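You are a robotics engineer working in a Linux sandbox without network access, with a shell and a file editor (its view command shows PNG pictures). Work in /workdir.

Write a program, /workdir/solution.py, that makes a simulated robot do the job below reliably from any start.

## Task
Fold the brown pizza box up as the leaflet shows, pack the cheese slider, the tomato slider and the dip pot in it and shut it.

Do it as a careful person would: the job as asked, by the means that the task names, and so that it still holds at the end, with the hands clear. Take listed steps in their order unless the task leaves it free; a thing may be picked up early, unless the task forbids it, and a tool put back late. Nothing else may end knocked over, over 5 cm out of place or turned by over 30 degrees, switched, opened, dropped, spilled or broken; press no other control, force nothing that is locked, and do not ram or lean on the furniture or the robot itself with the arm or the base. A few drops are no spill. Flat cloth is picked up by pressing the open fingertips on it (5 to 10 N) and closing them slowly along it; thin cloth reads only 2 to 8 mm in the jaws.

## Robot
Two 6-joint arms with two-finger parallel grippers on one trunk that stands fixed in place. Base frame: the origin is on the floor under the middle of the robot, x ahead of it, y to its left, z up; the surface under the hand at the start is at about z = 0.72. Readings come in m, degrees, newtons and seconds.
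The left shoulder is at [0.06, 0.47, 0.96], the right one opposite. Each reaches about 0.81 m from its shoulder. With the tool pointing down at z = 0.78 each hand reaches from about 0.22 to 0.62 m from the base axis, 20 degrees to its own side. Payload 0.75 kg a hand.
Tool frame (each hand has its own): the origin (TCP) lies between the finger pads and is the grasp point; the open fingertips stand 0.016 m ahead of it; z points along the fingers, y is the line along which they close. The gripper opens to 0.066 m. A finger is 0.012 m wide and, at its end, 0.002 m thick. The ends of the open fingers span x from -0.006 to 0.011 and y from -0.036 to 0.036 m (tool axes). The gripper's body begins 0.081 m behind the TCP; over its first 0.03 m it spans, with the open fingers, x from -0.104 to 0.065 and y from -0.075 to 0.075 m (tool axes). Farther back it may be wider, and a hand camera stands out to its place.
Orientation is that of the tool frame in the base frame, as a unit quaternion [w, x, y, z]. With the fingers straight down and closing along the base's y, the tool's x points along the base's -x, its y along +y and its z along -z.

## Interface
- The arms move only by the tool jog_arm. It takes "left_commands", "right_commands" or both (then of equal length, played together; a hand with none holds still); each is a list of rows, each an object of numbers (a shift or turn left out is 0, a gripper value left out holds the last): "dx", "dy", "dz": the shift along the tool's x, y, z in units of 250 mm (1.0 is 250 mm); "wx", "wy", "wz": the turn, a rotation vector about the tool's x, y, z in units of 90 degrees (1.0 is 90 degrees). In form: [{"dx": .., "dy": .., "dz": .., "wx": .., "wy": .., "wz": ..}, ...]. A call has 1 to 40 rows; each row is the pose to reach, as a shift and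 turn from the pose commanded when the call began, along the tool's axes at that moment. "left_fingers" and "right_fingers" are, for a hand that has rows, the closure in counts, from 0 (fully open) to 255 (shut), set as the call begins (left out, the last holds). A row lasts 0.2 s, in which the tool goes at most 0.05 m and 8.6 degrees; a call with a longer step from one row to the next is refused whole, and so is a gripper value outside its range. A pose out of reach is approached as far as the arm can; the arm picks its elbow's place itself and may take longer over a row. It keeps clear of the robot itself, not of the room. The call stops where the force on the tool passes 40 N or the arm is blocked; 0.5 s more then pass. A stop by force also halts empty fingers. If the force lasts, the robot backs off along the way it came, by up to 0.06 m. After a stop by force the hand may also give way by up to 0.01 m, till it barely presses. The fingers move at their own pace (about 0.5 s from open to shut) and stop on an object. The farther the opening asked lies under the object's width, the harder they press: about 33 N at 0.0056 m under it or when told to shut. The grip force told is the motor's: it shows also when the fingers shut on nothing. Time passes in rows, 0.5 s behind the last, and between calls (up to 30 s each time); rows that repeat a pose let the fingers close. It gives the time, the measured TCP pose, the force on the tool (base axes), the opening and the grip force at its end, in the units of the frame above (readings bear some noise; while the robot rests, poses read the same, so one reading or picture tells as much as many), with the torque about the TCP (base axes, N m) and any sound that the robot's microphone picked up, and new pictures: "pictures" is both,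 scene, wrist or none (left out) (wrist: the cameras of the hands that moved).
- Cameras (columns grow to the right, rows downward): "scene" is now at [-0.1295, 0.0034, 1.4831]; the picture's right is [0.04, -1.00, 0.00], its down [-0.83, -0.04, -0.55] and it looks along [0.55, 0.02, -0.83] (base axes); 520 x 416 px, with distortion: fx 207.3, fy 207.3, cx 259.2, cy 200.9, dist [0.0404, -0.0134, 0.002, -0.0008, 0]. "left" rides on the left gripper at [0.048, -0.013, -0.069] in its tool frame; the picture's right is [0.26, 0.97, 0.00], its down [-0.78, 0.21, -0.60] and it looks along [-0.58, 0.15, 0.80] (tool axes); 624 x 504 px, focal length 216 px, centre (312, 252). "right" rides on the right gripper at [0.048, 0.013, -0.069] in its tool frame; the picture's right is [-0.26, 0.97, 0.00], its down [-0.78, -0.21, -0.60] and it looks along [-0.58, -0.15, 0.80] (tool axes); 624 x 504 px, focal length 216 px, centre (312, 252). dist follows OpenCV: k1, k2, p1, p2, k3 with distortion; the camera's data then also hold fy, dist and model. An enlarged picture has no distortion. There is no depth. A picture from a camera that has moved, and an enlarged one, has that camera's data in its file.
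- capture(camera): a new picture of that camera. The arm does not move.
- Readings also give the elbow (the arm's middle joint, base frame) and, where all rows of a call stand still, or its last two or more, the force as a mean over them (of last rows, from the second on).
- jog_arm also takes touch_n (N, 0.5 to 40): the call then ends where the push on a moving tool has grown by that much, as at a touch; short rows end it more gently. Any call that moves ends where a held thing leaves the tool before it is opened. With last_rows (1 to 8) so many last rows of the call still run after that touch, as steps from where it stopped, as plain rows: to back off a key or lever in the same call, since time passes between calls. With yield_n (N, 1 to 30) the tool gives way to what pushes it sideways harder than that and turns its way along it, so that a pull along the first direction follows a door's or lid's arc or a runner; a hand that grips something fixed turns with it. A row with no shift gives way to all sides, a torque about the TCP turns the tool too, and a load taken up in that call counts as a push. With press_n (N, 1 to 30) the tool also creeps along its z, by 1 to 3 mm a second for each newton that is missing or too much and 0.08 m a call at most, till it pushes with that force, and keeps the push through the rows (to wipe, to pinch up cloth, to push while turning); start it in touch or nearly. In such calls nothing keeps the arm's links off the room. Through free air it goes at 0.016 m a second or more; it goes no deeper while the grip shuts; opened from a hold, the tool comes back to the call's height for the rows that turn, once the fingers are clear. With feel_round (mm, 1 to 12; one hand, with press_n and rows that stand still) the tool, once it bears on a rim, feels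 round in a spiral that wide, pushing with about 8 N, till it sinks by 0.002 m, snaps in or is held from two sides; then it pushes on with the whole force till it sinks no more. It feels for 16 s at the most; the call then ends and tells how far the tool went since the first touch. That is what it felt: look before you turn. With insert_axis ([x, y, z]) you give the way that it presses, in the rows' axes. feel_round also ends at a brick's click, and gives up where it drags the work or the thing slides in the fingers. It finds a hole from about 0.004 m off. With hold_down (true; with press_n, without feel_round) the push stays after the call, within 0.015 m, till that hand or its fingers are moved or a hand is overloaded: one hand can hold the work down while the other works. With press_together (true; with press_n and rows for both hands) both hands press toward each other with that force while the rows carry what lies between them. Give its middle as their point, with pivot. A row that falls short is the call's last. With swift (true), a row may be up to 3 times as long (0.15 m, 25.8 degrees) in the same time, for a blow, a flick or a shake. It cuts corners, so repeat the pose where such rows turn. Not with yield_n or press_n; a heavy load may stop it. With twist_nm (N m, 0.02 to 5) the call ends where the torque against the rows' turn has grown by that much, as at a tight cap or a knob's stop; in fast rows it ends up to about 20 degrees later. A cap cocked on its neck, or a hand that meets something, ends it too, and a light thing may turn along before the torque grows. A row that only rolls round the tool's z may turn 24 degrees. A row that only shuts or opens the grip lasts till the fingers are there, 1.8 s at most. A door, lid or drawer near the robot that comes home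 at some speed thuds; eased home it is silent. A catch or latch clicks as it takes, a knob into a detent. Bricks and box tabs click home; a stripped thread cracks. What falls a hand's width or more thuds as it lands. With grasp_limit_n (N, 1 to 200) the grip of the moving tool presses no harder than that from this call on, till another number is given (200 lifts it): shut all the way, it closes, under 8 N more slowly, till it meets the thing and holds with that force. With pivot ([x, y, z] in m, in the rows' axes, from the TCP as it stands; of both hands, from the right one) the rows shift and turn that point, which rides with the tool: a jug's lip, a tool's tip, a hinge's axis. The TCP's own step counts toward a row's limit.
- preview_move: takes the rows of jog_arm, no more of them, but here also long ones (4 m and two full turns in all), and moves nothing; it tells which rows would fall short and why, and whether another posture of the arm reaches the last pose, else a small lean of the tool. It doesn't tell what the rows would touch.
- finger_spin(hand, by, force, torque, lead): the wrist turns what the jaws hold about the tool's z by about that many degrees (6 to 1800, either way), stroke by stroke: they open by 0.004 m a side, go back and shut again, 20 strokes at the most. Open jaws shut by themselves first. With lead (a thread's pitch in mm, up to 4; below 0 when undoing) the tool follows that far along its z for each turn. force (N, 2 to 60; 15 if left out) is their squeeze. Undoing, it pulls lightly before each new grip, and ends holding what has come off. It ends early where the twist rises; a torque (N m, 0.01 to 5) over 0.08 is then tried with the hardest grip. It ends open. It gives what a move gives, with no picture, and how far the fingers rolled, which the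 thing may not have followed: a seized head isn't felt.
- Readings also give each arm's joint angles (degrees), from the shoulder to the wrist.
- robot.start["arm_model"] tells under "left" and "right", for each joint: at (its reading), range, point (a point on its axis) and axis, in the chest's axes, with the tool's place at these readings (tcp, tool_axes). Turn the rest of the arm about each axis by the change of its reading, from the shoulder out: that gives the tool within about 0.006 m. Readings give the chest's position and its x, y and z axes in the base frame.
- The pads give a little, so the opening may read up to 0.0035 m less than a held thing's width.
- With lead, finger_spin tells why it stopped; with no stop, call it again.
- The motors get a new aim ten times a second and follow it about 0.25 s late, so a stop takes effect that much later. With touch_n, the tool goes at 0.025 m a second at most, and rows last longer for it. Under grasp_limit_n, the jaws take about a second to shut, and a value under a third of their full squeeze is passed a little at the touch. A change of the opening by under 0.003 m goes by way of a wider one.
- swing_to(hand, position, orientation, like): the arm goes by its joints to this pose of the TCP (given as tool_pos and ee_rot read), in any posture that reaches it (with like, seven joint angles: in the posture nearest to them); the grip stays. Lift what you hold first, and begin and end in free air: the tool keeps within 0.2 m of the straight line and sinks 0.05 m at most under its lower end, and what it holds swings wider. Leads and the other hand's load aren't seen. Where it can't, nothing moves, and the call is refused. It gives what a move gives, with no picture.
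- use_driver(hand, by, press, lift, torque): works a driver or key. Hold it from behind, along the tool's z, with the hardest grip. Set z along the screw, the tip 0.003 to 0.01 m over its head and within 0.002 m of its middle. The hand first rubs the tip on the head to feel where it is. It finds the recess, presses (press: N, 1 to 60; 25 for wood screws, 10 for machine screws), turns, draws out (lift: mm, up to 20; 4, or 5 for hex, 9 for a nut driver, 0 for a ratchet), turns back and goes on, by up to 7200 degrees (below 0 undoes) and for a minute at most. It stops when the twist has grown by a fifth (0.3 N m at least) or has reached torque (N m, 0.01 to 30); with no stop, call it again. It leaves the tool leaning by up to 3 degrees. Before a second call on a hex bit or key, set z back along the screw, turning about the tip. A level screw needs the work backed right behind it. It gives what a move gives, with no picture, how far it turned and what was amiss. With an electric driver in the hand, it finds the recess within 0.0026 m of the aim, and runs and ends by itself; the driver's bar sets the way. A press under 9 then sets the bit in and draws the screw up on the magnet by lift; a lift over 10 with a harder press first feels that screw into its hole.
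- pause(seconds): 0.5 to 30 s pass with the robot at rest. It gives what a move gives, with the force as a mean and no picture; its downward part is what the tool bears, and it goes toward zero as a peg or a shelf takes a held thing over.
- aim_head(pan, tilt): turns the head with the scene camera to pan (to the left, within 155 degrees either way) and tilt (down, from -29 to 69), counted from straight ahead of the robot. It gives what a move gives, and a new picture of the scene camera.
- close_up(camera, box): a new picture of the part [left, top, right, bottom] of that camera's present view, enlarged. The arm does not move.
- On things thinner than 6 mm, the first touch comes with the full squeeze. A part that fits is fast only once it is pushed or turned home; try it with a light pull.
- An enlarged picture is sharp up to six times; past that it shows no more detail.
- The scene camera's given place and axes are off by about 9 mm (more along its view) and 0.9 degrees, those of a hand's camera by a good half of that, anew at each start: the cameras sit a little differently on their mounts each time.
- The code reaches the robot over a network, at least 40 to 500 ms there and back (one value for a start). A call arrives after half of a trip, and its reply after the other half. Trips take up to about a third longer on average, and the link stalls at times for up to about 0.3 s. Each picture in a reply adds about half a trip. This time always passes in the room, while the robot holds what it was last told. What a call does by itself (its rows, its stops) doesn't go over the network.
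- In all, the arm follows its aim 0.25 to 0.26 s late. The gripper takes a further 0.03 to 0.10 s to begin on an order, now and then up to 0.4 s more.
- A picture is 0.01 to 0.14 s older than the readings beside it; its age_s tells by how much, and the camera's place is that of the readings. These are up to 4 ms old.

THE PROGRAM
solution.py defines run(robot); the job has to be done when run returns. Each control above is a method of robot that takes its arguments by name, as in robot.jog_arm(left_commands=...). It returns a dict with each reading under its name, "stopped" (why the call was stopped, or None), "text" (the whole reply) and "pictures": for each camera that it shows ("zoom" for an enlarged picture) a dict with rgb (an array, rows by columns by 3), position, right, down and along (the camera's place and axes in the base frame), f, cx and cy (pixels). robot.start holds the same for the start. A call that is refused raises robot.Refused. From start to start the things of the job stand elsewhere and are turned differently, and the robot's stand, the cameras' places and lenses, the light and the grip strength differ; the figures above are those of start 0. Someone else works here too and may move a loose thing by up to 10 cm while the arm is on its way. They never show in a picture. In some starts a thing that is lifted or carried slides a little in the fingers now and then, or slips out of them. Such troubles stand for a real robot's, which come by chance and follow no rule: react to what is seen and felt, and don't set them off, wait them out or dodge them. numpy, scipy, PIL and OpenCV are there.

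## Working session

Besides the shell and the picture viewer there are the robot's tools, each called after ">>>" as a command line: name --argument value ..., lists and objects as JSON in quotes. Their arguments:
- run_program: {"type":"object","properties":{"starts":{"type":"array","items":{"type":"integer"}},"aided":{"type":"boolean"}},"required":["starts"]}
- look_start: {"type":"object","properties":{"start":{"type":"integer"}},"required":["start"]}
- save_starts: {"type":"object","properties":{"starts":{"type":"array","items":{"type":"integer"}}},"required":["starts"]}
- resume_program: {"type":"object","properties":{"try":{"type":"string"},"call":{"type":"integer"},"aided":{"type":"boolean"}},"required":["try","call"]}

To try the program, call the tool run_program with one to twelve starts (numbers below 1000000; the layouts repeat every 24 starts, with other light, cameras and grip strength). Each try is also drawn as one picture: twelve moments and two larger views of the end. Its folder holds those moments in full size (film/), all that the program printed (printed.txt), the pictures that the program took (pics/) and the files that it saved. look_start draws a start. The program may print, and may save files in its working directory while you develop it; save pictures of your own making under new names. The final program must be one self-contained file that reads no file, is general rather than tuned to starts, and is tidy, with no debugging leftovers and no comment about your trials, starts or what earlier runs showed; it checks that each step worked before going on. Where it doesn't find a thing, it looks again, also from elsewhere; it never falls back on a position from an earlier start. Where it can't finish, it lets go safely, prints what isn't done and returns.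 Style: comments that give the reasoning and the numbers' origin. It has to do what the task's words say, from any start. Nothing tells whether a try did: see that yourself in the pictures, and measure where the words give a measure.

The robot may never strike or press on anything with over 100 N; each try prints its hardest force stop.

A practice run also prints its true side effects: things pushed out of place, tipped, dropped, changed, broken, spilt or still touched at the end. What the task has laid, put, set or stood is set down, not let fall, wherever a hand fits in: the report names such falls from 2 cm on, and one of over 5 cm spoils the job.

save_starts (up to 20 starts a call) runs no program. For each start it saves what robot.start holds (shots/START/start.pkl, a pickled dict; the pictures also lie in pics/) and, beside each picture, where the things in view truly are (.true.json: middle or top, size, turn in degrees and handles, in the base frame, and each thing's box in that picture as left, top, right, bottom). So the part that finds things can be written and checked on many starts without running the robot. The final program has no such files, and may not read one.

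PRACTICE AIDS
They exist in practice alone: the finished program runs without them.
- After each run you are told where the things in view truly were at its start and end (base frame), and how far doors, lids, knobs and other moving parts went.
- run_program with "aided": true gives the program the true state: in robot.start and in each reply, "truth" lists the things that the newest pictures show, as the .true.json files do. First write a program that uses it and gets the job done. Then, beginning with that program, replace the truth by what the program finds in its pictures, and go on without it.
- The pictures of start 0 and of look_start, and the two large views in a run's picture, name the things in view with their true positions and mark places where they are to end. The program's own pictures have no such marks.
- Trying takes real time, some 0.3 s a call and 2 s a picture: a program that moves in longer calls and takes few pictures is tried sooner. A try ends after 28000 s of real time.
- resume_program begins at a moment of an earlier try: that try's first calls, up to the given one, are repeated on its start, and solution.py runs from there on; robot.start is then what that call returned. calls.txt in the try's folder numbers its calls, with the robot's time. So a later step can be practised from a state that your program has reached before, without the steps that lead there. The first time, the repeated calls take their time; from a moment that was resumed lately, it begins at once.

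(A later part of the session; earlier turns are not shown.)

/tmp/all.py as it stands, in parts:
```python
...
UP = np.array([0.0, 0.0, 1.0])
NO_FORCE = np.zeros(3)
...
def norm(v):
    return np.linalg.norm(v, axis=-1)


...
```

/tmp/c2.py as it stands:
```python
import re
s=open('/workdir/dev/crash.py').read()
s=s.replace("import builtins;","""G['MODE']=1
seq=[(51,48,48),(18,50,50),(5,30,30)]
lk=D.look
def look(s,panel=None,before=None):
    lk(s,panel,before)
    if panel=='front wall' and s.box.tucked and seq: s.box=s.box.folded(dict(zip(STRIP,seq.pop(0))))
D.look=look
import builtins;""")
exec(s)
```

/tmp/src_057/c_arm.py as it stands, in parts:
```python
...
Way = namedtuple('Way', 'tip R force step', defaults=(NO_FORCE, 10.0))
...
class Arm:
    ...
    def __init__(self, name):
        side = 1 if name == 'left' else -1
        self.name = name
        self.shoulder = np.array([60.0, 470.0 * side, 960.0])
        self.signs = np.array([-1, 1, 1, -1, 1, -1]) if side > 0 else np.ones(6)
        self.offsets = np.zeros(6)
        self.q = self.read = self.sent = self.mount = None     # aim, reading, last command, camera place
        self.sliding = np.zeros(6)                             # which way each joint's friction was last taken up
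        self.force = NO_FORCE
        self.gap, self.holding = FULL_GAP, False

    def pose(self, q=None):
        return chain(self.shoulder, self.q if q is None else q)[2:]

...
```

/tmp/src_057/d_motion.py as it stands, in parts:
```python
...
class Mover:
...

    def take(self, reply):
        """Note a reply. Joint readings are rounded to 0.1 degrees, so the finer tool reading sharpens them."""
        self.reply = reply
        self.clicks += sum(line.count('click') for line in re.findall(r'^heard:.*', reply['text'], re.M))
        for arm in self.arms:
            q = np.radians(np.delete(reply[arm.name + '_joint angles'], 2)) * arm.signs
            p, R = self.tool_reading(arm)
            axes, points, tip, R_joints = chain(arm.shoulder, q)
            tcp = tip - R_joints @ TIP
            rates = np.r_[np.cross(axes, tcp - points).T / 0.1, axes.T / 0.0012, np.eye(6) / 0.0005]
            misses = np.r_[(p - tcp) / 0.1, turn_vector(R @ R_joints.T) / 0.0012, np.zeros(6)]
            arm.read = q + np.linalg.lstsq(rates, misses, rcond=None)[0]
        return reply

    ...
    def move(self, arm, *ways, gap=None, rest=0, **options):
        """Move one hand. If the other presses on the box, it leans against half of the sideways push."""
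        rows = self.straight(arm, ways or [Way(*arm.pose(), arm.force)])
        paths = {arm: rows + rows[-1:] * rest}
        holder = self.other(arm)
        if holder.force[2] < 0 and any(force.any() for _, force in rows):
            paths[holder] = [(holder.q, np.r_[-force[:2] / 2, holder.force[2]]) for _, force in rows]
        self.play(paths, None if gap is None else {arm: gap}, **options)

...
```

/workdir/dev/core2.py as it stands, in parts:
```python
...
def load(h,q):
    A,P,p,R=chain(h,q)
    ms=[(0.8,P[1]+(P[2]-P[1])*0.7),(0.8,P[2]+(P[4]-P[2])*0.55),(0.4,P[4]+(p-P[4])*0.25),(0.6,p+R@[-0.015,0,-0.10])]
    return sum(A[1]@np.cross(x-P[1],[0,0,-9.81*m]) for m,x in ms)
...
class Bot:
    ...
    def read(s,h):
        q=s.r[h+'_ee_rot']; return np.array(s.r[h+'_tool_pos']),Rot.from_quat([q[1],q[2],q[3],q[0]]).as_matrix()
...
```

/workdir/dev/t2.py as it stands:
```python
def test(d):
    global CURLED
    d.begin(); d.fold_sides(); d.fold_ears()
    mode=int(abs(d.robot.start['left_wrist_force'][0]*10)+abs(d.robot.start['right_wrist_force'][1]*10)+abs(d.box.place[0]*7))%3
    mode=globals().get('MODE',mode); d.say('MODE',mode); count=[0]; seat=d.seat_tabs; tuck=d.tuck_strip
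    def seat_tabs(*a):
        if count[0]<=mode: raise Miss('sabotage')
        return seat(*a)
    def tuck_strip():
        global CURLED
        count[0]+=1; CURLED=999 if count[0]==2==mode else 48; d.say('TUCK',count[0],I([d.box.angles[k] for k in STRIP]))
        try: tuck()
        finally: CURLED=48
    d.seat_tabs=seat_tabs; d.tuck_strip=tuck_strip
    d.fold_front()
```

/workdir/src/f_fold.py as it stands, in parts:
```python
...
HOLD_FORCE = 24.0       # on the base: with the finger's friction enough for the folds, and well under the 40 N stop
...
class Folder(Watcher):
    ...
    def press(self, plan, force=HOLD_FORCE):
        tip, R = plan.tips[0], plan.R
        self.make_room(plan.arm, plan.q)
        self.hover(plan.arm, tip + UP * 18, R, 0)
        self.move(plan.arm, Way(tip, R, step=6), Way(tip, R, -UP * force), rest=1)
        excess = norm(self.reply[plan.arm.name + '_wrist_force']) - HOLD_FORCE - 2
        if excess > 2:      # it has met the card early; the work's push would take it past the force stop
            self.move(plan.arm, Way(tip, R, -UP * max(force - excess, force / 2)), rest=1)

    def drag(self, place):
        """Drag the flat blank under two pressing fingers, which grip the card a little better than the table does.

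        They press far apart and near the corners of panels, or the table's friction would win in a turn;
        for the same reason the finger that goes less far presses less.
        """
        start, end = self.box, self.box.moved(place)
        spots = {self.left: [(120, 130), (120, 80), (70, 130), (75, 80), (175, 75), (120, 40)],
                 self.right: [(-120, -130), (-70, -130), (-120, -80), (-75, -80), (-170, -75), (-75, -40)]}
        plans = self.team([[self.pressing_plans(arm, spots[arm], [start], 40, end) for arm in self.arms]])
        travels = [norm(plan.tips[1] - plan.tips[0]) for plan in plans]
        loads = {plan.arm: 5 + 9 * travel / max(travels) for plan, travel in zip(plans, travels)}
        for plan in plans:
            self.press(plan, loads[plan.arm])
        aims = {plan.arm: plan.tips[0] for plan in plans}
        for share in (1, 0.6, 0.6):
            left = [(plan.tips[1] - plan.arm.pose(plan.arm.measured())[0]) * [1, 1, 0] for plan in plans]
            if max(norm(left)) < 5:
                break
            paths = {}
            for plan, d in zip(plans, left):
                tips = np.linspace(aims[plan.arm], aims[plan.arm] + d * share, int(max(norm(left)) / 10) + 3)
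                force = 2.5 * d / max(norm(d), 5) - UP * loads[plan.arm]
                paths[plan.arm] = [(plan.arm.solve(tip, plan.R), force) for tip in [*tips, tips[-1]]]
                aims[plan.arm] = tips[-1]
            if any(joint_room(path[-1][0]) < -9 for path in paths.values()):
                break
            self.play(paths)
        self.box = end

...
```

```bash
cd /workdir; cat > /tmp/r.py <<'E'
import pickle,sys,numpy as np
np.set_printoptions(precision=1,suppress=True,linewidth=200)
G={}; exec(''.join(open(f'/workdir/src/{f}').read() for f in ('a_head.py','b_box.py','c_arm.py')),G)
R=pickle.load(open(f'/workdir/runs/{sys.argv[1]}/rec.pkl','rb')); a,b=int(sys.argv[2]),int(sys.argv[3]); h=float(sys.argv[4]); A=G['rot'](2,np.radians(h)).T
for n,name,q,m,sl,ff,F,sent,off in R:
    if a<=n<=b:
        arm=G['Arm'](name); p=arm.pose(q)[0]; pm=arm.pose(m)[0]
        print(n,name[0],'meas',A@(pm-[0,0,720]),'ff',A@ff,'F',A@F,'slid',sl,'q',np.degrees(m).round(),'lead',A@(sent[0]+sent[1]@G['TIP']-arm.pose(m-off)[0]))
E
python3 /tmp/r.py 058_start89 249 256 51; echo; python3 /tmp/r.py 057_start89 298 302 53; echo;  python3 /tmp/r.py 057_start89 326 330 53; echo; python3 /tmp/r.py 058_start113 268 274 52; echo; python3 /tmp/r.py 058_start89 47 49 0;  python3 /tmp/r.py 058_start94 47 50 0; python3 /tmp/r.py 058_start97 104 107 38; grep -n "25[45]" runs/058_start89/calls.txt | head -3 | cut -c1-300
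```

```text
250 r meas [ -23.9 -313.1    5.1] ff [  0.   0. -24.] F [-5.6 -0.8 28.8] slid [ 1.  1. -1.  1. -1. -1.] q [ 45.  34. 115.  19.  53.  73.] lead [  0.7  -0.5 -12.1]
251 r meas [ -23.8 -313.1    5.1] ff [  0.    0.  -20.7] F [-4.3 -1.2 27.7] slid [ 1.  1. -1.  1. -1. -1.] q [ 45.  34. 115.  19.  53.  73.] lead [  1.    0.  -10.5]
252 l meas [ 231.3 -285.7   17.1] ff [0. 0. 0.] F [2.  8.5 1.7] slid [ 1.  1. -1. -1.  1. -1.] q [-53.  60.  52.  -9.  70.   1.] lead [ 2.5 -0.1 -2.9]
253 l meas [ 227.7 -282.9   14.4] ff [0. 0. 0.] F [-1.8 -8.8 -2.8] slid [-1. -1.  1.  1. -1. -1.] q [-54.  59.  53.  -9.  68.   1.] lead [ 1.5 -3.6 11.8]
254 l meas [ 222.2 -284.     4.6] ff [-12.5  -0.   -5. ] F [18.   9.6  9.2] slid [-1.   1.  -1.   0.2  1.  -1. ] q [-55.  61.  52.  -9.  68.  -1.] lead [-66.7  25.2  -3.4]
254 r meas [ -23.6 -313.1    5. ] ff [  6.2   0.  -20.7] F [-17.6  -0.2  34.9] slid [ 1.  1. -1.  1. -1. -1.] q [ 45.  34. 115.  19.  53.  73.] lead [14.6 -1.8 -9.9]
255 l meas [ 222.6 -285.1    4.6] ff [0. 0. 0.] F [-1.5 -4.8 -1.7] slid [-1. -1. -1.  1.  1. -1.] q [-55.  61.  52.  -8.  68.  -1.] lead [-0.  -0.1 -0. ]
255 r meas [ -25.6 -313.5    6.3] ff [0. 0. 0.] F [-2.5  0.1  2.1] slid [ 1.  1. -1.  1. -1. -1.] q [ 45.  33. 115.  19.  53.  73.] lead [-0.  -0.   0.1]
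256 l meas [ 233.7 -289.2   85.3] ff [0. 0. 0.] F [ 0.2  0.  -2.2] slid [ 1. -1. -1.  1.  1. -1.] q [-54.  54.  50.  -8.  77.  -1.] lead [ 2.3 -6.1 15. ]
256 r meas [ -25.6 -311.6   83.2] ff [0. 0. 0.] F [-0.6 -0.9 -2.1] slid [ 1. -1. -1. -1.  1.  1.] q [ 45.  22. 116.  17.  64.  77.] lead [ 3.3 -0.1  6.1]

298 r meas [ -37.5 -315.4    5.1] ff [  0.   0. -24.] F [-4.1  0.1 27.3] slid [ 0.2  1.  -1.   1.  -1.  -1. ] q [ 41.  37. 113.  25.  59. 134.] lead [  3.4  -5.  -13.7]
299 l meas [ 217.7 -284.9   11.3] ff [0. 0. 0.] F [-0.1 -0.7  1.2] slid [ 1.  1.  1.  1. -1. -1.] q [-54.  58.  56. -10.  67.  -1.] lead [ 5.5 -0.5 -1.1]
300 l meas [ 217.7 -287.5   15.7] ff [0. 0. 0.] F [-1.3 -3.5 -1.9] slid [ 1. -1. -1.  1.  1. -1.] q [-54.  58.  56. -10.  66.  -1.] lead [ 2.5 -8.1 14.5]
301 l meas [ 209.2 -284.4    5. ] ff [-12.5  -0.   -5. ] F [19.4  9.   8.2] slid [-1.   1.  -1.   0.3  1.  -1. ] q [-55.  59.  55.  -9.  66.  -2.] lead [-66.3  24.9  -3.5]
301 r meas [ -37.2 -315.6    4.9] ff [  6.2   0.  -24. ] F [-16.8   1.5  35.1] slid [ 0.2  1.  -1.   1.  -1.  -1. ] q [ 41.  37. 113.  25.  59. 134.] lead [ 15.8  -7.5 -13.5]
302 l meas [ 209.6 -285.3    4.9] ff [0. 0. 0.] F [-2.5 -7.3  2.4] slid [-1. -1. -1.  1.  1. -1.] q [-55.  60.  54.  -9.  67.  -2.] lead [-0.1 -0.  -0. ]
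302 r meas [ -36.9 -313.6    6.6] ff [0. 0. 0.] F [-1.4  0.2  1.6] slid [ 0.2  1.  -1.   1.  -1.  -1. ] q [ 41.  36. 113.  25.  59. 134.] lead [-0.1  0.1  0.1]

326 r meas [ -37.4 -317.3    4.4] ff [  0.   0. -24.] F [-2.7 -1.5 28.8] slid [ 1.  1. -1.  1. -1. -1.] q [ 41.  36. 114.  24.  57. 120.] lead [  1.9  -1.5 -13.2]
327 l meas [ 214.9 -289.9   16.1] ff [0. 0. 0.] F [2.3 9.  1.8] slid [-1.  1. -1.  1.  1. -1.] q [-54.  59.  53.  -9.  69.  -2.] lead [ 0.9  1.2 -2.1]
328 l meas [ 217.  -288.3   15.4] ff [0. 0. 0.] F [-3.5 -9.5 -2. ] slid [ 0.3 -1.   1.   1.  -1.   1. ] q [-54.  58.  55.  -9.  67.  -2.] lead [ 1.7 -3.8 10.6]
329 l meas [ 208.8 -286.5    4.5] ff [-12.5   0.   -5. ] F [18.6  5.7  8.5] slid [-1.   1.  -1.   0.3  1.  -1. ] q [-55.  60.  54.  -8.  67.  -3.] lead [-67.1  26.2  -3.4]
329 r meas [ -37.3 -317.4    4.4] ff [  6.2  -0.  -24. ] F [-15.3   0.4  36. ] slid [ 1.  1. -1.  1. -1. -1.] q [ 41.  36. 114.  23.  57. 120.] lead [ 14.8  -3.9 -13. ]
330 l meas [ 208.  -293.2   12.5] ff [0. 0. 0.] F [ 0.9 -1.5  0.2] slid [-1. -1. -1.  1.  1. -1.] q [-55.  47.  83. -17.  30.  -7.] lead [-0.  0.  0.]
330 r meas [ -37.6 -316.6    5. ] ff [0. 0. 0.] F [-0.7 -1.1  5.6] slid [ 1.  1. -1.  1. -1. -1.] q [ 41.  36. 114.  24.  57. 120.] lead [ 0.  -0.1 -0.1]

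268 r meas [  -6.4 -313.     3.8] ff [  0.   0. -24.] F [-6.8 -0.7 29.3] slid [ 1.  1. -1.  1. -1. -1.] q [ 36.  38. 113.  38.  57. 126.] lead [  0.7  -4.6 -15.1]
269 r meas [  -6.4 -313.1    3.8] ff [  0.    0.  -19.9] F [-5.2 -0.8 25.7] slid [ 1.  1. -1.  1. -1. -1.] q [ 36.  38. 114.  38.  57. 126.] lead [  1.2  -3.3 -12.4]
270 l meas [ 227.6 -284.4   14.3] ff [0. 0. 0.] F [3.1 7.4 2.1] slid [ 1.  1. -1. -1.  1. -1.] q [-55.  59.  53.  -6.  70.  -3.] lead [ 4.4 -2.3 -1.2]
271 l meas [ 230.5 -284.9   13.8] ff [0. 0. 0.] F [-2.8 -8.6 -2.6] slid [ 0.2 -1.   1.   1.  -1.   1. ] q [-55.  59.  54.  -5.  69.  -3.] lead [-0.3 -3.6 11.3]
272 l meas [ 221.6 -283.2    3.9] ff [-12.5   0.   -5. ] F [19.5 10.6  9.1] slid [-1.   1.  -1.   0.4  1.  -1. ] q [-56.  61.  52.  -5.  69.  -4.] lead [-68.8  24.9  -4. ]
272 r meas [  -6.  -313.2    3.7] ff [  6.2  -0.  -19.9] F [-14.2  -0.3  29.1] slid [ 1.  1. -1.  1. -1. -1.] q [ 36.  38. 114.  38.  57. 126.] lead [ 12.6  -6.7 -11.6]
273 l meas [ 215.1 -287.4   33.3] ff [-6.9  0.  -2.3] F [13.3 -0.6 -0.2] slid [-1. -1. -1.  1.  1. -1.] q [-56.  44.  82. -11.  34. -11.] lead [-48.1  10.5  13.3]
273 r meas [  -6.  -313.     3.9] ff [  3.4  -0.  -19.9] F [-13.3   0.1  27.9] slid [ 1.  1. -1.  1. -1. -1.] q [ 36.  38. 114.  37.  57. 126.] lead [  7.3  -5.2 -12.2]
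274 l meas [ 102.9 -291.3   76.2] ff [-2.7  0.   0. ] F [7.2 8.2 3.4] slid [-1.  1. -1.  1.  1. -1.] q [-67.  48.  65.  -3.  46. -28.] lead [-16.5   6.2  -1.4]
274 r meas [  -5.8 -313.     3.8] ff [  1.3  -0.  -19.9] F [-8.7  0.1 27.5] slid [ 1.  1. -1.  1. -1. -1.] q [ 36.  38. 113.  37.  57. 126.] lead [  3.1  -4.1 -12.3]

47 r meas [ 246.4 -380.     3.5] ff [  0.   0. -14.] F [-3.7 -1.6 19.1] slid [ 0.5  1.  -1.   1.  -1.  -1. ] q [ 18.  22. 141.  15.  32. -60.] lead [ 3.4  1.3 -3.9]
47 l meas [378.7 -79.9   6.5] ff [  0.    0.  -12.9] F [ 0.8 -1.6  9.9] slid [ 0.7  1.  -1.   1.  -1.  -1. ] q [-63.  58.  62.  14.  36. -61.] lead [ -6.9  10.8 -22.6]
48 l meas [357.9 -55.1   9.8] ff [0. 0. 0.] F [-4.5  5.3  2. ] slid [-1. -1.  1.  1. -1. -1.] q [-64.  52.  74.  19.  31. -67.] lead [0. 0. 0.]
48 r meas [ 267.8 -368.4    4.6] ff [0. 0. 0.] F [2.  1.  0.1] slid [ 1.  1. -1. -1.  1.  1.] q [ 19.  25. 134.  13.  38. -58.] lead [ 0.1 -0.  -0.2]
49 l meas [357.2 -56.7  83.8] ff [0. 0. 0.] F [-0.7  0.5 -3. ] slid [-1. -1. -1. -1.  1.  1.] q [-64.  44.  74.  15.  39. -62.] lead [ 0.7 -4.4 16.8]
49 r meas [ 269.4 -371.9   83.2] ff [0. 0. 0.] F [-0.2  0.2 -2.8] slid [-1. -1. -1. -1.  1.  1.] q [ 18.  10. 133.  10.  54. -54.] lead [10.   2.8  4.3]
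47 r meas [ 273.6 -398.4    4.2] ff [  0.   0. -14.] F [-3.8 -0.7 18.4] slid [-1.  1. -1.  1. -1. -1.] q [   8.   21.  141.   24.   30. -138.] lead [ 1.4 -1.2 -4.1]
47 l meas [282.5 -44.6   6.5] ff [  0.    0.  -11.6] F [-0.7 -0.2 10.7] slid [ 1.  1. -1. -1. -1.  1.] q [-59.  52.  73. -31.  48.  82.] lead [ -2.4  11.9 -16.8]
48 l meas [302. -16.   6.] ff [  1.4   2.  -11.6] F [ 0.2 -7.4  7.9] slid [ 1. -1.  1. -1. -1.  1.] q [-55.  50.  78. -32.  47.  88.] lead [ 11.3  19.7 -12.2]
48 r meas [ 308.  -373.4    4.3] ff [  2.1   1.4 -14. ] F [-14.1  -8.9  27.6] slid [ 1.  1. -1. -1.  1.  1.] q [  12.   25.  131.   20.   36. -129.] lead [11.5  7.8 -4.2]
49 l meas [303.1 -14.2   6.2] ff [  1.    0.9 -11.6] F [-1.1 -3.4  9.1] slid [ 1.  -1.   1.  -1.  -0.5  1. ] q [-55.  50.  78. -32.  47.  88.] lead [  6.5  15.5 -11.6]
49 r meas [ 311.7 -371.4    4.3] ff [  2.2   1.2 -14. ] F [-16.4 -10.9  31.3] slid [ 1.  1. -1. -1.  1.  1.] q [  13.   26.  130.   20.   37. -128.] lead [14.   8.7 -4.2]
50 l meas [303.2 -13.    6.4] ff [0. 0. 0.] F [-1.1  2.4  4.4] slid [ 1.  -0.4 -0.3 -0.7  0.3  1. ] q [-55.  50.  78. -32.  47.  88.] lead [-0.  0.  0.]
50 r meas [ 313.7 -371.6    5.6] ff [0. 0. 0.] F [1.2 0.5 0.9] slid [ 1.  1. -1. -1.  1.  1.] q [  12.   26.  129.   20.   38. -128.] lead [0.  0.1 0.1]
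104 l meas [ 173.2 -258.4   20.6] ff [0. 0. 0.] F [-0.8 -6.4 -3.6] slid [-1.  -1.   1.  -1.   0.3  1. ] q [-61.  53.  72. -34.  35. 104.] lead [-1.8 -1.5 12.2]
105 l meas [ 180.  -269.5   10.6] ff [ 0.6 -5.9 -5.6] F [0.  5.4 5.5] slid [ 1.  1. -1.  1.  1. -1.] q [-61.  55.  68. -33.  35. 103.] lead [16.7 -3.8 -5. ]
105 r meas [ 171.7 -439.8    3.8] ff [ -0.3   3.  -24. ] F [ 1.7 -3.8 16.7] slid [ 1.  1. -1.  1. -1. -1.] q [ 30.  34. 109.  15.  33. -43.] lead [-17.2  12.5 -17.7]
106 l meas [ 186.8 -275.4   24.6] ff [ 0.5 -5.2 -1.1] F [-1.7  2.4 -4.7] slid [ 1.  -0.6 -1.   1.   1.  -1. ] q [-60.  54.  67. -31.  37. 102.] lead [  7.2 -12.9  21.6]
106 r meas [ 171.7 -439.7    3.9] ff [ -0.2   2.6 -24. ] F [ 0.5 -3.1 17.1] slid [ 1.  1. -1.  1. -1. -1.] q [ 30.  34. 109.  15.  33. -43.] lead [-17.2  11.1 -17.7]
107 l meas [ 186.7 -348.9   42.2] ff [0. 0. 0.] F [-0.6 -5.3  2.5] slid [ 1.  1. -1.  1.  1. -1.] q [-60.  61.  57. -39.  25. 115.] lead [-0. -0. -0.]
107 r meas [ 171.  -439.7    4.8] ff [0. 0. 0.] F [-1.5  1.2  0.7] slid [ 1.  1. -1.  1. -1. -1.] q [ 29.  34. 109.  15.  33. -43.] lead [ 0.1 -0.  -0.1]
254:254 575.5 s jog_arm
255:255 576.8 s jog_arm
```

```bash
cd /workdir; python3 - <<'E'
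def rep(a,b):
    global s
    assert s.count(a)==1,(s.count(a),a); s=s.replace(a,b)
p='src/f_fold.py'; s=open(p).read()
rep("""        excess = norm(self.reply[plan.arm.name + '_wrist_force']) - HOLD_FORCE - 2
        if excess > 2:      # it has met the card early; the work's push would take it past the force stop
            self.move(plan.arm, Way(tip, R, -UP * max(force - excess, force / 2)), rest=1)
""","""        excess = self.felt(plan.arm) - HOLD_FORCE - 2
        if excess > 2:      # it has met the card early
            self.move(plan.arm, Way(tip, R, -UP * max(force - excess, force / 2)), rest=1)
        # With the joints' friction, leaning may show twofold in the reading, which has to stay under the force stop.
        plan.arm.brace = max(34 - self.felt(plan.arm), 4) / 2
""")
rep("""            if max(norm(left)) < 5:
""","""            if max(norm(left)) < 5 or max(map(self.felt, self.arms)) > 30:
""")
open(p,'w').write(s)
p='src/d_motion.py'; s=open(p).read()
rep("""    def take(self, reply):""","""    def felt(self, arm):
        return norm(self.reply[arm.name + '_wrist_force'])

    def take(self, reply):""")
rep("""it leans against half of the sideways push.""","""it leans against up to half of the sideways push.""")
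rep("""            paths[holder] = [(holder.q, np.r_[-force[:2] / 2, holder.force[2]]) for _, force in rows]
""","""            leans = [-force[:2] * holder.brace / max(norm(force[:2]), 2 * holder.brace) for _, force in rows]
            paths[holder] = [(holder.q, np.r_[lean, holder.force[2]]) for lean in leans]
""")
open(p,'w').write(s)
p='src/c_arm.py'; s=open(p).read()
rep("""        self.force = NO_FORCE
        self.gap""","""        self.force, self.brace = NO_FORCE, 2.0                 # its push, and how hard it may lean sideways with it
        self.gap""")
open(p,'w').write(s)
E
awk 'length>120{print FILENAME": "FNR}' src/*.py; python3 dev/mk.py dev/t2.py; N=400 OMP_NUM_THREADS=1 python3 /tmp/c2.py 17 | grep -v " tip \[" | tail -5;  python3 dev/mk.py dev/t1.py; N=400 OMP_NUM_THREADS=1 python3 dev/crash.py 7 | grep -v " tip \[" | tail -8; python3 dev/mk.py dev/t2.py
```

```text
381 hold 31 right
397    L [] [ 314.1 -201.    49.7] b FW=90 WT=75 S+=85 FE+=87 BE+=87 S-=85 FE-=87 BE-=87
397 STATE 397 t=808
397 END t=808 cpu 23

460    L [] [ 360.1 -100.1   68.4] b FW=90 WT=75 BW=36 F=62 S+=85 FE+=87 BE+=87 W+=90 S-=85 FE-=87 BE-=87 W-=95
460 STATE 460 t=1008
460 STEP shut the lid
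460 team apart 42: r 23 at [-241 -30] z [-17 2] | l 16 at [90 86] z [-8 -55]
486    L [] [ 360.1 -100.1   68.4] b FW=90 WT=75 BW=90 L=90 F=90 S+=85 FE+=87 BE+=87 W+=90 S-=85 FE-=87 BE-=87 W-=95
486 STATE 486 t=1075
488 END t=1082 cpu 46
```

>>> run_program --starts '[89,91,85,113,115,96,97,103,105,92,94,119]' --aided true

```text
start 89: the program ran to its end; ended at 822 s after 366 calls; force stops 1, the hardest at 48 N; side effects: none; picture: runs/059_start89/film.png
truly, at the start (base frame, m): brown pizza box middle [0.284, -0.236, 0.721], turned 104.0 degrees; cheese slider middle [0.489, 0.07, 0.745], turned -109.0 degrees; brown pizza box inside top [0.282, -0.236, 0.723], turned 104.0 degrees; tomato slider middle [0.572, 0.041, 0.745], turned -69.0 degrees; dip pot middle [0.406, 0.098, 0.738], turned -109.0 degrees; brown pizza box front wall middle [0.4, -0.208, 0.721], turned to -0.0 degrees (shut 90.0, open 0.0); brown pizza box wall top middle [0.43, -0.201, 0.721], turned to -0.0 degrees (shut 90.0, open 0.0); brown pizza box inner wall middle [0.459, -0.194, 0.721], turned to -0.0 degrees (shut 90.0, open 0.0); brown pizza box left front ear middle [0.427, -0.329, 0.721], turned to -0.0 degrees (shut 90.0, open 0.0); brown pizza box left side middle [0.313, -0.357, 0.721], turned to 0.0 degrees (shut 90.0, open 0.0); brown pizza box right front ear middle [0.369, -0.088, 0.721], turned to -0.0 degrees (shut 90.0, open 0.0); order tray middle [0.489, 0.07, 0.724], turned -109.0 degrees; brown pizza box right side middle [0.255, -0.115, 0.721], turned to 0.0 degrees (shut 90.0, open 0.0); yellow t-shirt middle [0.675, -0.29, 0.764], its own corners (two of the hem, then the upper outer ends) [[0.614, -0.362, 0.723], [0.669, -0.269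, 0.722], [0.708, -0.438, 0.732], [0.584, -0.296, 0.721]], the middle of its top edge [0.775, -0.235, 0.724], 12% lying open; pizza box leaflet middle [0.473, -0.544, 0.853], turned -132.0 degrees
truly, at the end (base frame, m): brown pizza box middle [0.314, -0.204, 0.721], turned 141.0 degrees; cheese slider middle [0.489, 0.07, 0.745], turned -109.0 degrees; brown pizza box inside top [0.312, -0.205, 0.723], turned 141.0 degrees; tomato slider middle [0.572, 0.041, 0.745], turned -69.0 degrees; dip pot middle [0.406, 0.098, 0.738], turned -109.0 degrees; brown pizza box wall top middle [0.369, -0.135, 0.777], turned to 80.6 degrees (shut 90.0, open 0.0); brown pizza box right front ear middle [0.316, -0.093, 0.749], turned to 89.6 degrees (shut 90.0, open 0.0); brown pizza box right side middle [0.238, -0.143, 0.749], turned to 89.7 degrees (shut 90.0, open 0.0); brown pizza box inner wall middle [0.366, -0.138, 0.751], turned to 98.5 degrees (shut 90.0, open 0.0); brown pizza box front wall middle [0.371, -0.132, 0.749], turned to 89.6 degrees (shut 90.0, open 0.0); brown pizza box left side middle [0.389, -0.264, 0.749], turned to 90.8 degrees (shut 90.0, open 0.0); brown pizza box left back ear middle [0.31, -0.315, 0.749], turned to 88.5 degrees (shut 90.0, open 0.0); brown pizza box right back ear middle [0.206, -0.231, 0.749], turned to 90.0 degrees (shut 90.0, open 0.0); brown pizza box back wall middle [0.239, -0.297, 0.722], turned to 0.2 degrees (shut 90.0, open 0.0); order tray middle [0.489, 0.07, 0.724], turned -109.0 degrees; yellow t-shirt middle [0.675, -0.29, 0.764], its own corners (two of the hem, then the upper outer ends) [[0.614, -0.362, 0.723], [0.669, -0.269, 0.722], [0.708, -0.438, 0.732], [0.584, -0.296, 0.721]], the middle of its top edge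 [0.775, -0.235, 0.724], 12% lying open
truly, parts that move: brown pizza box front wall turns from 90 (shut) to 0 (open) degrees: -0 at the start, -1.1 to 90.6 on the way, 89.6 at the end; brown pizza box wall top turns from 90 (shut) to 0 (open) degrees: -0 at the start, -0.6 to 97.4 on the way, 80.6 at the end; brown pizza box inner wall turns from 90 (shut) to 0 (open) degrees: -0 at the start, -0 to 109.4 on the way, 98.5 at the end; brown pizza box left front ear turns from 90 (shut) to 0 (open) degrees: -0 at the start, -35 to 155.6 on the way, 89.6 at the end; brown pizza box left side turns from 90 (shut) to 0 (open) degrees: 0 at the start, -0.1 to 148.5 on the way, 90.8 at the end; brown pizza box right front ear turns from 90 (shut) to 0 (open) degrees: -0 at the start, -27.9 to 156.4 on the way, 89.6 at the end; brown pizza box right side turns from 90 (shut) to 0 (open) degrees: 0 at the start, -0.1 to 146.8 on the way, 89.7 at the end; brown pizza box back wall turns from 90 (shut) to 0 (open) degrees: -0 at the start, -0.5 to 0.2 on the way, 0.2 at the end

start 91: the program ran to its end; ended at 851 s after 398 calls; force stops 1, the hardest at 40 N; side effects: none; picture: runs/059_start91/film.png
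truly, at the start (base frame, m): brown pizza box middle [0.352, -0.226, 0.721], turned 101.0 degrees; cheese slider middle [0.491, 0.144, 0.745], turned -32.0 degrees; brown pizza box inside top [0.35, -0.226, 0.723], turned 101.0 degrees; tomato slider middle [0.537, 0.219, 0.745], turned 8.0 degrees; dip pot middle [0.445, 0.069, 0.738], turned -32.0 degrees; brown pizza box right side middle [0.329, -0.104, 0.721], turned to 0.0 degrees (shut 90.0, open 0.0); brown pizza box front wall middle [0.469, -0.204, 0.721], turned to -0.0 degrees (shut 90.0, open 0.0); brown pizza box wall top middle [0.5, -0.198, 0.721], turned to 0.0 degrees (shut 90.0, open 0.0); brown pizza box right front ear middle [0.444, -0.082, 0.721], turned to -0.0 degrees (shut 90.0, open 0.0); brown pizza box back wall middle [0.235, -0.248, 0.721], turned to -0.0 degrees (shut 90.0, open 0.0); brown pizza box left side middle [0.375, -0.348, 0.721], turned to 0.0 degrees (shut 90.0, open 0.0); brown pizza box inner wall middle [0.529, -0.192, 0.721], turned to 0.0 degrees (shut 90.0, open 0.0); brown pizza box right back ear middle [0.213, -0.126, 0.721], turned to 0.0 degrees (shut 90.0, open 0.0); order tray middle [0.491, 0.144, 0.724], turned -32.0 degrees; brown pizza box left front ear middle [0.491, -0.326, 0.721], turned to -0.0 degrees (shut 90.0, open 0.0); brown pizza box left back ear middle [0.259, -0.37, 0.721], turned to 0.0 degrees (shut 90.0, open 0.0)
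truly, at the end (base frame, m): brown pizza box middle [0.307, -0.195, 0.721], turned 141.0 degrees; cheese slider middle [0.464, 0.166, 0.745], turned -45.0 degrees; brown pizza box inside top [0.306, -0.197, 0.723], turned 141.0 degrees; tomato slider middle [0.527, 0.228, 0.745], turned -5.0 degrees; dip pot middle [0.402, 0.104, 0.738], turned -45.0 degrees; brown pizza box wall top middle [0.363, -0.127, 0.777], turned to 80.5 degrees (shut 90.0, open 0.0); brown pizza box left side middle [0.381, -0.257, 0.749], turned to 89.5 degrees (shut 90.0, open 0.0); brown pizza box left back ear middle [0.302, -0.308, 0.749], turned to 87.0 degrees (shut 90.0, open 0.0); brown pizza box front wall middle [0.365, -0.125, 0.749], turned to 89.6 degrees (shut 90.0, open 0.0); brown pizza box inner wall middle [0.36, -0.13, 0.751], turned to 98.6 degrees (shut 90.0, open 0.0); pizza box leaflet middle [0.464, -0.538, 0.853], turned -138.0 degrees; brown pizza box right side middle [0.232, -0.134, 0.749], turned to 89.8 degrees (shut 90.0, open 0.0); brown pizza box back wall middle [0.231, -0.287, 0.722], turned to 0.1 degrees (shut 90.0, open 0.0); yellow t-shirt middle [0.675, -0.29, 0.764], its own corners (two of the hem, then the upper outer ends) [[0.614, -0.362, 0.723], [0.669, -0.269, 0.722], [0.708, -0.438, 0.732], [0.584, -0.296, 0.721]], the middle of its top edge [0.775, -0.235, 0.724], 12% lying open; brown pizza box left lid wing middle [0.244, -0.45, 0.722], turned to 0.1 degrees (shut 90.0, open 0.0); order tray middle [0.464, 0.166, 0.724], turned -46.0 degrees
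truly, parts that move: brown pizza box right side turns from 90 (shut) to 0 (open) degrees: 0 at the start, -0.1 to 147.3 on the way, 89.8 at the end; brown pizza box front wall turns from 90 (shut) to 0 (open) degrees: -0 at the start, -1.9 to 90.7 on the way, 89.6 at the end; brown pizza box wall top turns from 90 (shut) to 0 (open) degrees: 0 at the start, -0.4 to 97.5 on the way, 80.5 at the end; brown pizza box right front ear turns from 90 (shut) to 0 (open) degrees: -0 at the start, -29.8 to 155.3 on the way, 89.6 at the end; brown pizza box back wall turns from 90 (shut) to 0 (open) degrees: -0 at the start, -0.7 to 0.4 on the way, 0.1 at the end; brown pizza box left side turns from 90 (shut) to 0 (open) degrees: 0 at the start, 0 to 143.7 on the way, 89.5 at the end; brown pizza box inner wall turns from 90 (shut) to 0 (open) degrees: 0 at the start, 0 to 109.6 on the way, 98.6 at the end; brown pizza box right back ear turns from 90 (shut) to 0 (open) degrees: 0 at the start, -29.7 to 156 on the way, 89.7 at the end

start 85: the program ran to its end; ended at 796 s after 357 calls; force stops 1, the hardest at 40 N; side effects: none; picture: runs/059_start85/film.png
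truly, at the start (base frame, m): brown pizza box middle [0.405, -0.178, 0.721], turned 127.0 degrees; cheese slider middle [0.607, 0.176, 0.745], turned -29.0 degrees; brown pizza box inside top [0.404, -0.179, 0.723], turned 127.0 degrees; tomato slider middle [0.65, 0.253, 0.745], turned 11.0 degrees; dip pot middle [0.564, 0.099, 0.738], turned -29.0 degrees; brown pizza box right side middle [0.331, -0.079, 0.721], turned to 0.0 degrees (shut 90.0, open 0.0); brown pizza box right back ear middle [0.237, -0.149, 0.721], turned to 0.0 degrees (shut 90.0, open 0.0); order tray middle [0.607, 0.176, 0.724], turned -29.0 degrees; brown pizza box back wall middle [0.309, -0.25, 0.721], turned to -0.0 degrees (shut 90.0, open 0.0); brown pizza box right front ear middle [0.425, -0.009, 0.721], turned to -0.0 degrees (shut 90.0, open 0.0); brown pizza box front wall middle [0.501, -0.107, 0.721], turned to -0.0 degrees (shut 90.0, open 0.0); brown pizza box right lid wing middle [0.147, -0.229, 0.721], turned to 0.0 degrees (shut 90.0, open 0.0); brown pizza box left side middle [0.479, -0.278, 0.721], turned to 0.0 degrees (shut 90.0, open 0.0); brown pizza box wall top middle [0.525, -0.089, 0.721], turned to -0.0 degrees (shut 90.0, open 0.0); brown pizza box lid middle [0.218, -0.318, 0.721], turned to 0.0 degrees (shut 90.0, open 0.0); brown pizza box left back ear middle [0.385, -0.348, 0.721], turned to 0.0 degrees (shut 90.0, open 0.0)
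truly, at the end (base frame, m): brown pizza box middle [0.315, -0.17, 0.721], turned 137.0 degrees; cheese slider middle [0.607, 0.176, 0.745], turned -29.0 degrees; brown pizza box inside top [0.314, -0.172, 0.723], turned 137.0 degrees; tomato slider middle [0.65, 0.253, 0.745], turned 11.0 degrees; dip pot middle [0.564, 0.099, 0.738], turned -29.0 degrees; brown pizza box wall top middle [0.376, -0.105, 0.777], turned to 80.1 degrees (shut 90.0, open 0.0); brown pizza box left side middle [0.386, -0.236, 0.749], turned to 89.8 degrees (shut 90.0, open 0.0); pizza box leaflet middle [0.511, -0.445, 0.853], turned -141.0 degrees; brown pizza box inner wall middle [0.373, -0.108, 0.751], turned to 99.1 degrees (shut 90.0, open 0.0); brown pizza box front wall middle [0.378, -0.103, 0.749], turned to 89.6 degrees (shut 90.0, open 0.0); brown pizza box left back ear middle [0.304, -0.282, 0.749], turned to 88.0 degrees (shut 90.0, open 0.0); brown pizza box right side middle [0.245, -0.105, 0.749], turned to 89.7 degrees (shut 90.0, open 0.0); brown pizza box back wall middle [0.235, -0.258, 0.722], turned to 0.0 degrees (shut 90.0, open 0.0); brown pizza box right back ear middle [0.206, -0.19, 0.749], turned to 89.6 degrees (shut 90.0, open 0.0); brown pizza box left lid wing middle [0.238, -0.421, 0.722], turned to 0.0 degrees (shut 90.0, open 0.0); yellow t-shirt middle [0.745, -0.22, 0.764], its own corners (two of the hem, then the upper outer ends) [[0.685, -0.291, 0.723], [0.74, -0.199, 0.722], [0.779, -0.367, 0.732], [0.655, -0.226, 0.721]], the middle of its top edge [0.845, -0.164, 0.724], 12% lying open
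truly, parts that move: brown pizza box right side turns from 90 (shut) to 0 (open) degrees: 0 at the start, 0 to 145 on the way, 89.7 at the end; brown pizza box right back ear turns from 90 (shut) to 0 (open) degrees: 0 at the start, -24.2 to 155.5 on the way, 89.6 at the end; brown pizza box back wall turns from 90 (shut) to 0 (open) degrees: -0 at the start, -0.6 to 0.4 on the way, 0 at the end; brown pizza box right front ear turns from 90 (shut) to 0 (open) degrees: -0 at the start, -24.3 to 155 on the way, 89.6 at the end; brown pizza box front wall turns from 90 (shut) to 0 (open) degrees: -0 at the start, -1.3 to 90.5 on the way, 89.6 at the end; brown pizza box right lid wing turns from 90 (shut) to 0 (open) degrees: 0 at the start, 0 to 0.4 on the way, 0.4 at the end; brown pizza box left side turns from 90 (shut) to 0 (open) degrees: 0 at the start, 0 to 147.1 on the way, 89.8 at the end; brown pizza box wall top turns from 90 (shut) to 0 (open) degrees: -0 at the start, -0.3 to 97.7 on the way, 80.1 at the end

start 113: the program ran to its end; ended at 776 s after 370 calls; force stops 0; side effects: none; picture: runs/059_start113/film.png
truly, at the start (base frame, m): brown pizza box middle [0.284, -0.236, 0.721], turned 104.0 degrees; cheese slider middle [0.489, 0.07, 0.745], turned -109.0 degrees; brown pizza box inside top [0.282, -0.236, 0.723], turned 104.0 degrees; tomato slider middle [0.572, 0.041, 0.745], turned -69.0 degrees; dip pot middle [0.406, 0.098, 0.738], turned -109.0 degrees; brown pizza box left front ear middle [0.427, -0.329, 0.721], turned to -0.0 degrees (shut 90.0, open 0.0); brown pizza box wall top middle [0.43, -0.201, 0.721], turned to -0.0 degrees (shut 90.0, open 0.0); brown pizza box front wall middle [0.4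, -0.208, 0.721], turned to -0.0 degrees (shut 90.0, open 0.0); brown pizza box inner wall middle [0.459, -0.194, 0.721], turned to -0.0 degrees (shut 90.0, open 0.0); order tray middle [0.489, 0.07, 0.724], turned -109.0 degrees; brown pizza box right front ear middle [0.369, -0.088, 0.721], turned to -0.0 degrees (shut 90.0, open 0.0); pizza box leaflet middle [0.473, -0.544, 0.853], turned -132.0 degrees; brown pizza box left side middle [0.313, -0.357, 0.721], turned to 0.0 degrees (shut 90.0, open 0.0); yellow t-shirt middle [0.675, -0.29, 0.764], its own corners (two of the hem, then the upper outer ends) [[0.614, -0.362, 0.723], [0.669, -0.269, 0.722], [0.708, -0.438, 0.732], [0.584, -0.296, 0.721]], the middle of its top edge [0.775, -0.235, 0.724], 12% lying open; brown pizza box right side middle [0.255, -0.115, 0.721], turned to 0.0 degrees (shut 90.0, open 0.0)
truly, at the end (base frame, m): brown pizza box middle [0.308, -0.202, 0.721], turned 142.0 degrees; cheese slider middle [0.489, 0.07, 0.745], turned -109.0 degrees; brown pizza box inside top [0.307, -0.203, 0.723], turned 142.0 degrees; tomato slider middle [0.572, 0.041, 0.745], turned -69.0 degrees; dip pot middle [0.406, 0.098, 0.738], turned -109.0 degrees; brown pizza box left side middle [0.385, -0.261, 0.749], turned to 89.4 degrees (shut 90.0, open 0.0); brown pizza box wall top middle [0.362, -0.132, 0.777], turned to 79.9 degrees (shut 90.0, open 0.0); brown pizza box left back ear middle [0.307, -0.314, 0.749], turned to 87.0 degrees (shut 90.0, open 0.0); brown pizza box front wall middle [0.364, -0.129, 0.749], turned to 89.6 degrees (shut 90.0, open 0.0); brown pizza box inner wall middle [0.36, -0.135, 0.751], turned to 99.2 degrees (shut 90.0, open 0.0); pizza box leaflet middle [0.473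, -0.544, 0.853], turned -132.0 degrees; order tray middle [0.489, 0.07, 0.724], turned -109.0 degrees; yellow t-shirt middle [0.675, -0.29, 0.764], its own corners (two of the hem, then the upper outer ends) [[0.614, -0.362, 0.723], [0.669, -0.269, 0.722], [0.708, -0.438, 0.732], [0.584, -0.296, 0.721]], the middle of its top edge [0.775, -0.235, 0.724], 12% lying open; brown pizza box right side middle [0.232, -0.143, 0.749], turned to 89.8 degrees (shut 90.0, open 0.0); brown pizza box back wall middle [0.235, -0.296, 0.721], turned to -0.0 degrees (shut 90.0, open 0.0); brown pizza box left lid wing middle [0.254, -0.459, 0.722], turned to 0.0 degrees (shut 90.0, open 0.0)
truly, parts that move: brown pizza box left front ear turns from 90 (shut) to 0 (open) degrees: -0 at the start, -21.8 to 154.8 on the way, 89.6 at the end; brown pizza box wall top turns from 90 (shut) to 0 (open) degrees: -0 at the start, -0.5 to 96.3 on the way, 79.9 at the end; brown pizza box front wall turns from 90 (shut) to 0 (open) degrees: -0 at the start, -2.7 to 91.4 on the way, 89.6 at the end; brown pizza box inner wall turns from 90 (shut) to 0 (open) degrees: -0 at the start, -0 to 109.6 on the way, 99.2 at the end; brown pizza box right front ear turns from 90 (shut) to 0 (open) degrees: -0 at the start, -32.1 to 155.4 on the way, 89.6 at the end; brown pizza box left side turns from 90 (shut) to 0 (open) degrees: 0 at the start, -0.1 to 144.1 on the way, 89.4 at the end; brown pizza box right side turns from 90 (shut) to 0 (open) degrees: 0 at the start, -0.1 to 147.9 on the way, 89.8 at the end; brown pizza box back wall turns from 90 (shut) to 0 (open) degrees: -0 at the start, -0.4 to 0.3 on the way, -0 at the end

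start 115: the program ran to its end; ended at 716 s after 317 calls; force stops 0; side effects: none; picture: runs/059_start115/film.png
truly, at the start (base frame, m): brown pizza box middle [0.352, -0.226, 0.721], turned 101.0 degrees; cheese slider middle [0.491, 0.144, 0.745], turned -32.0 degrees; brown pizza box inside top [0.35, -0.226, 0.723], turned 101.0 degrees; tomato slider middle [0.537, 0.219, 0.745], turned 8.0 degrees; dip pot middle [0.445, 0.069, 0.738], turned -32.0 degrees; order tray middle [0.491, 0.144, 0.724], turned -32.0 degrees; brown pizza box right side middle [0.329, -0.104, 0.721], turned to 0.0 degrees (shut 90.0, open 0.0); brown pizza box right front ear middle [0.444, -0.082, 0.721], turned to -0.0 degrees (shut 90.0, open 0.0); brown pizza box right back ear middle [0.213, -0.126, 0.721], turned to 0.0 degrees (shut 90.0, open 0.0); brown pizza box back wall middle [0.235, -0.248, 0.721], turned to -0.0 degrees (shut 90.0, open 0.0); brown pizza box front wall middle [0.469, -0.204, 0.721], turned to -0.0 degrees (shut 90.0, open 0.0); brown pizza box wall top middle [0.5, -0.198, 0.721], turned to 0.0 degrees (shut 90.0, open 0.0); brown pizza box inner wall middle [0.529, -0.192, 0.721], turned to 0.0 degrees (shut 90.0, open 0.0); brown pizza box right lid wing middle [0.098, -0.158, 0.721], turned to 0.0 degrees (shut 90.0, open 0.0); brown pizza box left side middle [0.375, -0.348, 0.721], turned to 0.0 degrees (shut 90.0, open 0.0); brown pizza box lid middle [0.123, -0.269, 0.721], turned to 0.0 degrees (shut 90.0, open 0.0)
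truly, at the end (base frame, m): brown pizza box middle [0.309, -0.197, 0.721], turned 140.0 degrees; cheese slider middle [0.491, 0.144, 0.745], turned -32.0 degrees; brown pizza box inside top [0.308, -0.198, 0.723], turned 140.0 degrees; tomato slider middle [0.537, 0.219, 0.745], turned 8.0 degrees; dip pot middle [0.445, 0.069, 0.738], turned -32.0 degrees; brown pizza box left side middle [0.383, -0.259, 0.749], turned to 89.8 degrees (shut 90.0, open 0.0); brown pizza box right side middle [0.235, -0.135, 0.749], turned to 89.9 degrees (shut 90.0, open 0.0); brown pizza box wall top middle [0.366, -0.129, 0.777], turned to 80.5 degrees (shut 90.0, open 0.0); brown pizza box left back ear middle [0.303, -0.309, 0.749], turned to 86.5 degrees (shut 90.0, open 0.0); brown pizza box inner wall middle [0.364, -0.132, 0.751], turned to 98.7 degrees (shut 90.0, open 0.0); brown pizza box front wall middle [0.368, -0.127, 0.749], turned to 89.6 degrees (shut 90.0, open 0.0); brown pizza box right back ear middle [0.2, -0.222, 0.749], turned to 87.4 degrees (shut 90.0, open 0.0); pizza box leaflet middle [0.464, -0.538, 0.853], turned -138.0 degrees; yellow t-shirt middle [0.675, -0.29, 0.764], its own corners (two of the hem, then the upper outer ends) [[0.614, -0.362, 0.723], [0.669, -0.269, 0.722], [0.708, -0.438, 0.732], [0.584, -0.296, 0.721]], the middle of its top edge [0.775, -0.235, 0.724], 12% lying open; brown pizza box back wall middle [0.232, -0.288, 0.722], turned to 0.2 degrees (shut 90.0, open 0.0); brown pizza box left lid wing middle [0.244, -0.451, 0.722], turned to 0.1 degrees (shut 90.0, open 0.0)
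truly, parts that move: brown pizza box right side turns from 90 (shut) to 0 (open) degrees: 0 at the start, -0.1 to 148.6 on the way, 89.9 at the end; brown pizza box right front ear turns from 90 (shut) to 0 (open) degrees: -0 at the start, -35.4 to 155.3 on the way, 89.6 at the end; brown pizza box right back ear turns from 90 (shut) to 0 (open) degrees: 0 at the start, -35.3 to 156.3 on the way, 87.4 at the end; brown pizza box back wall turns from 90 (shut) to 0 (open) degrees: -0 at the start, -0.4 to 0.7 on the way, 0.2 at the end; brown pizza box front wall turns from 90 (shut) to 0 (open) degrees: -0 at the start, -2.8 to 90.5 on the way, 89.6 at the end; brown pizza box wall top turns from 90 (shut) to 0 (open) degrees: 0 at the start, -0.4 to 97.1 on the way, 80.5 at the end; brown pizza box inner wall turns from 90 (shut) to 0 (open) degrees: 0 at the start, 0 to 109.4 on the way, 98.7 at the end; brown pizza box right lid wing turns from 90 (shut) to 0 (open) degrees: 0 at the start, 0 to 0.2 on the way, 0.2 at the end

start 96: the program ran to its end; ended at 1021 s after 458 calls; force stops 2, the hardest at 40 N; side effects: none; picture: runs/059_start96/film.png
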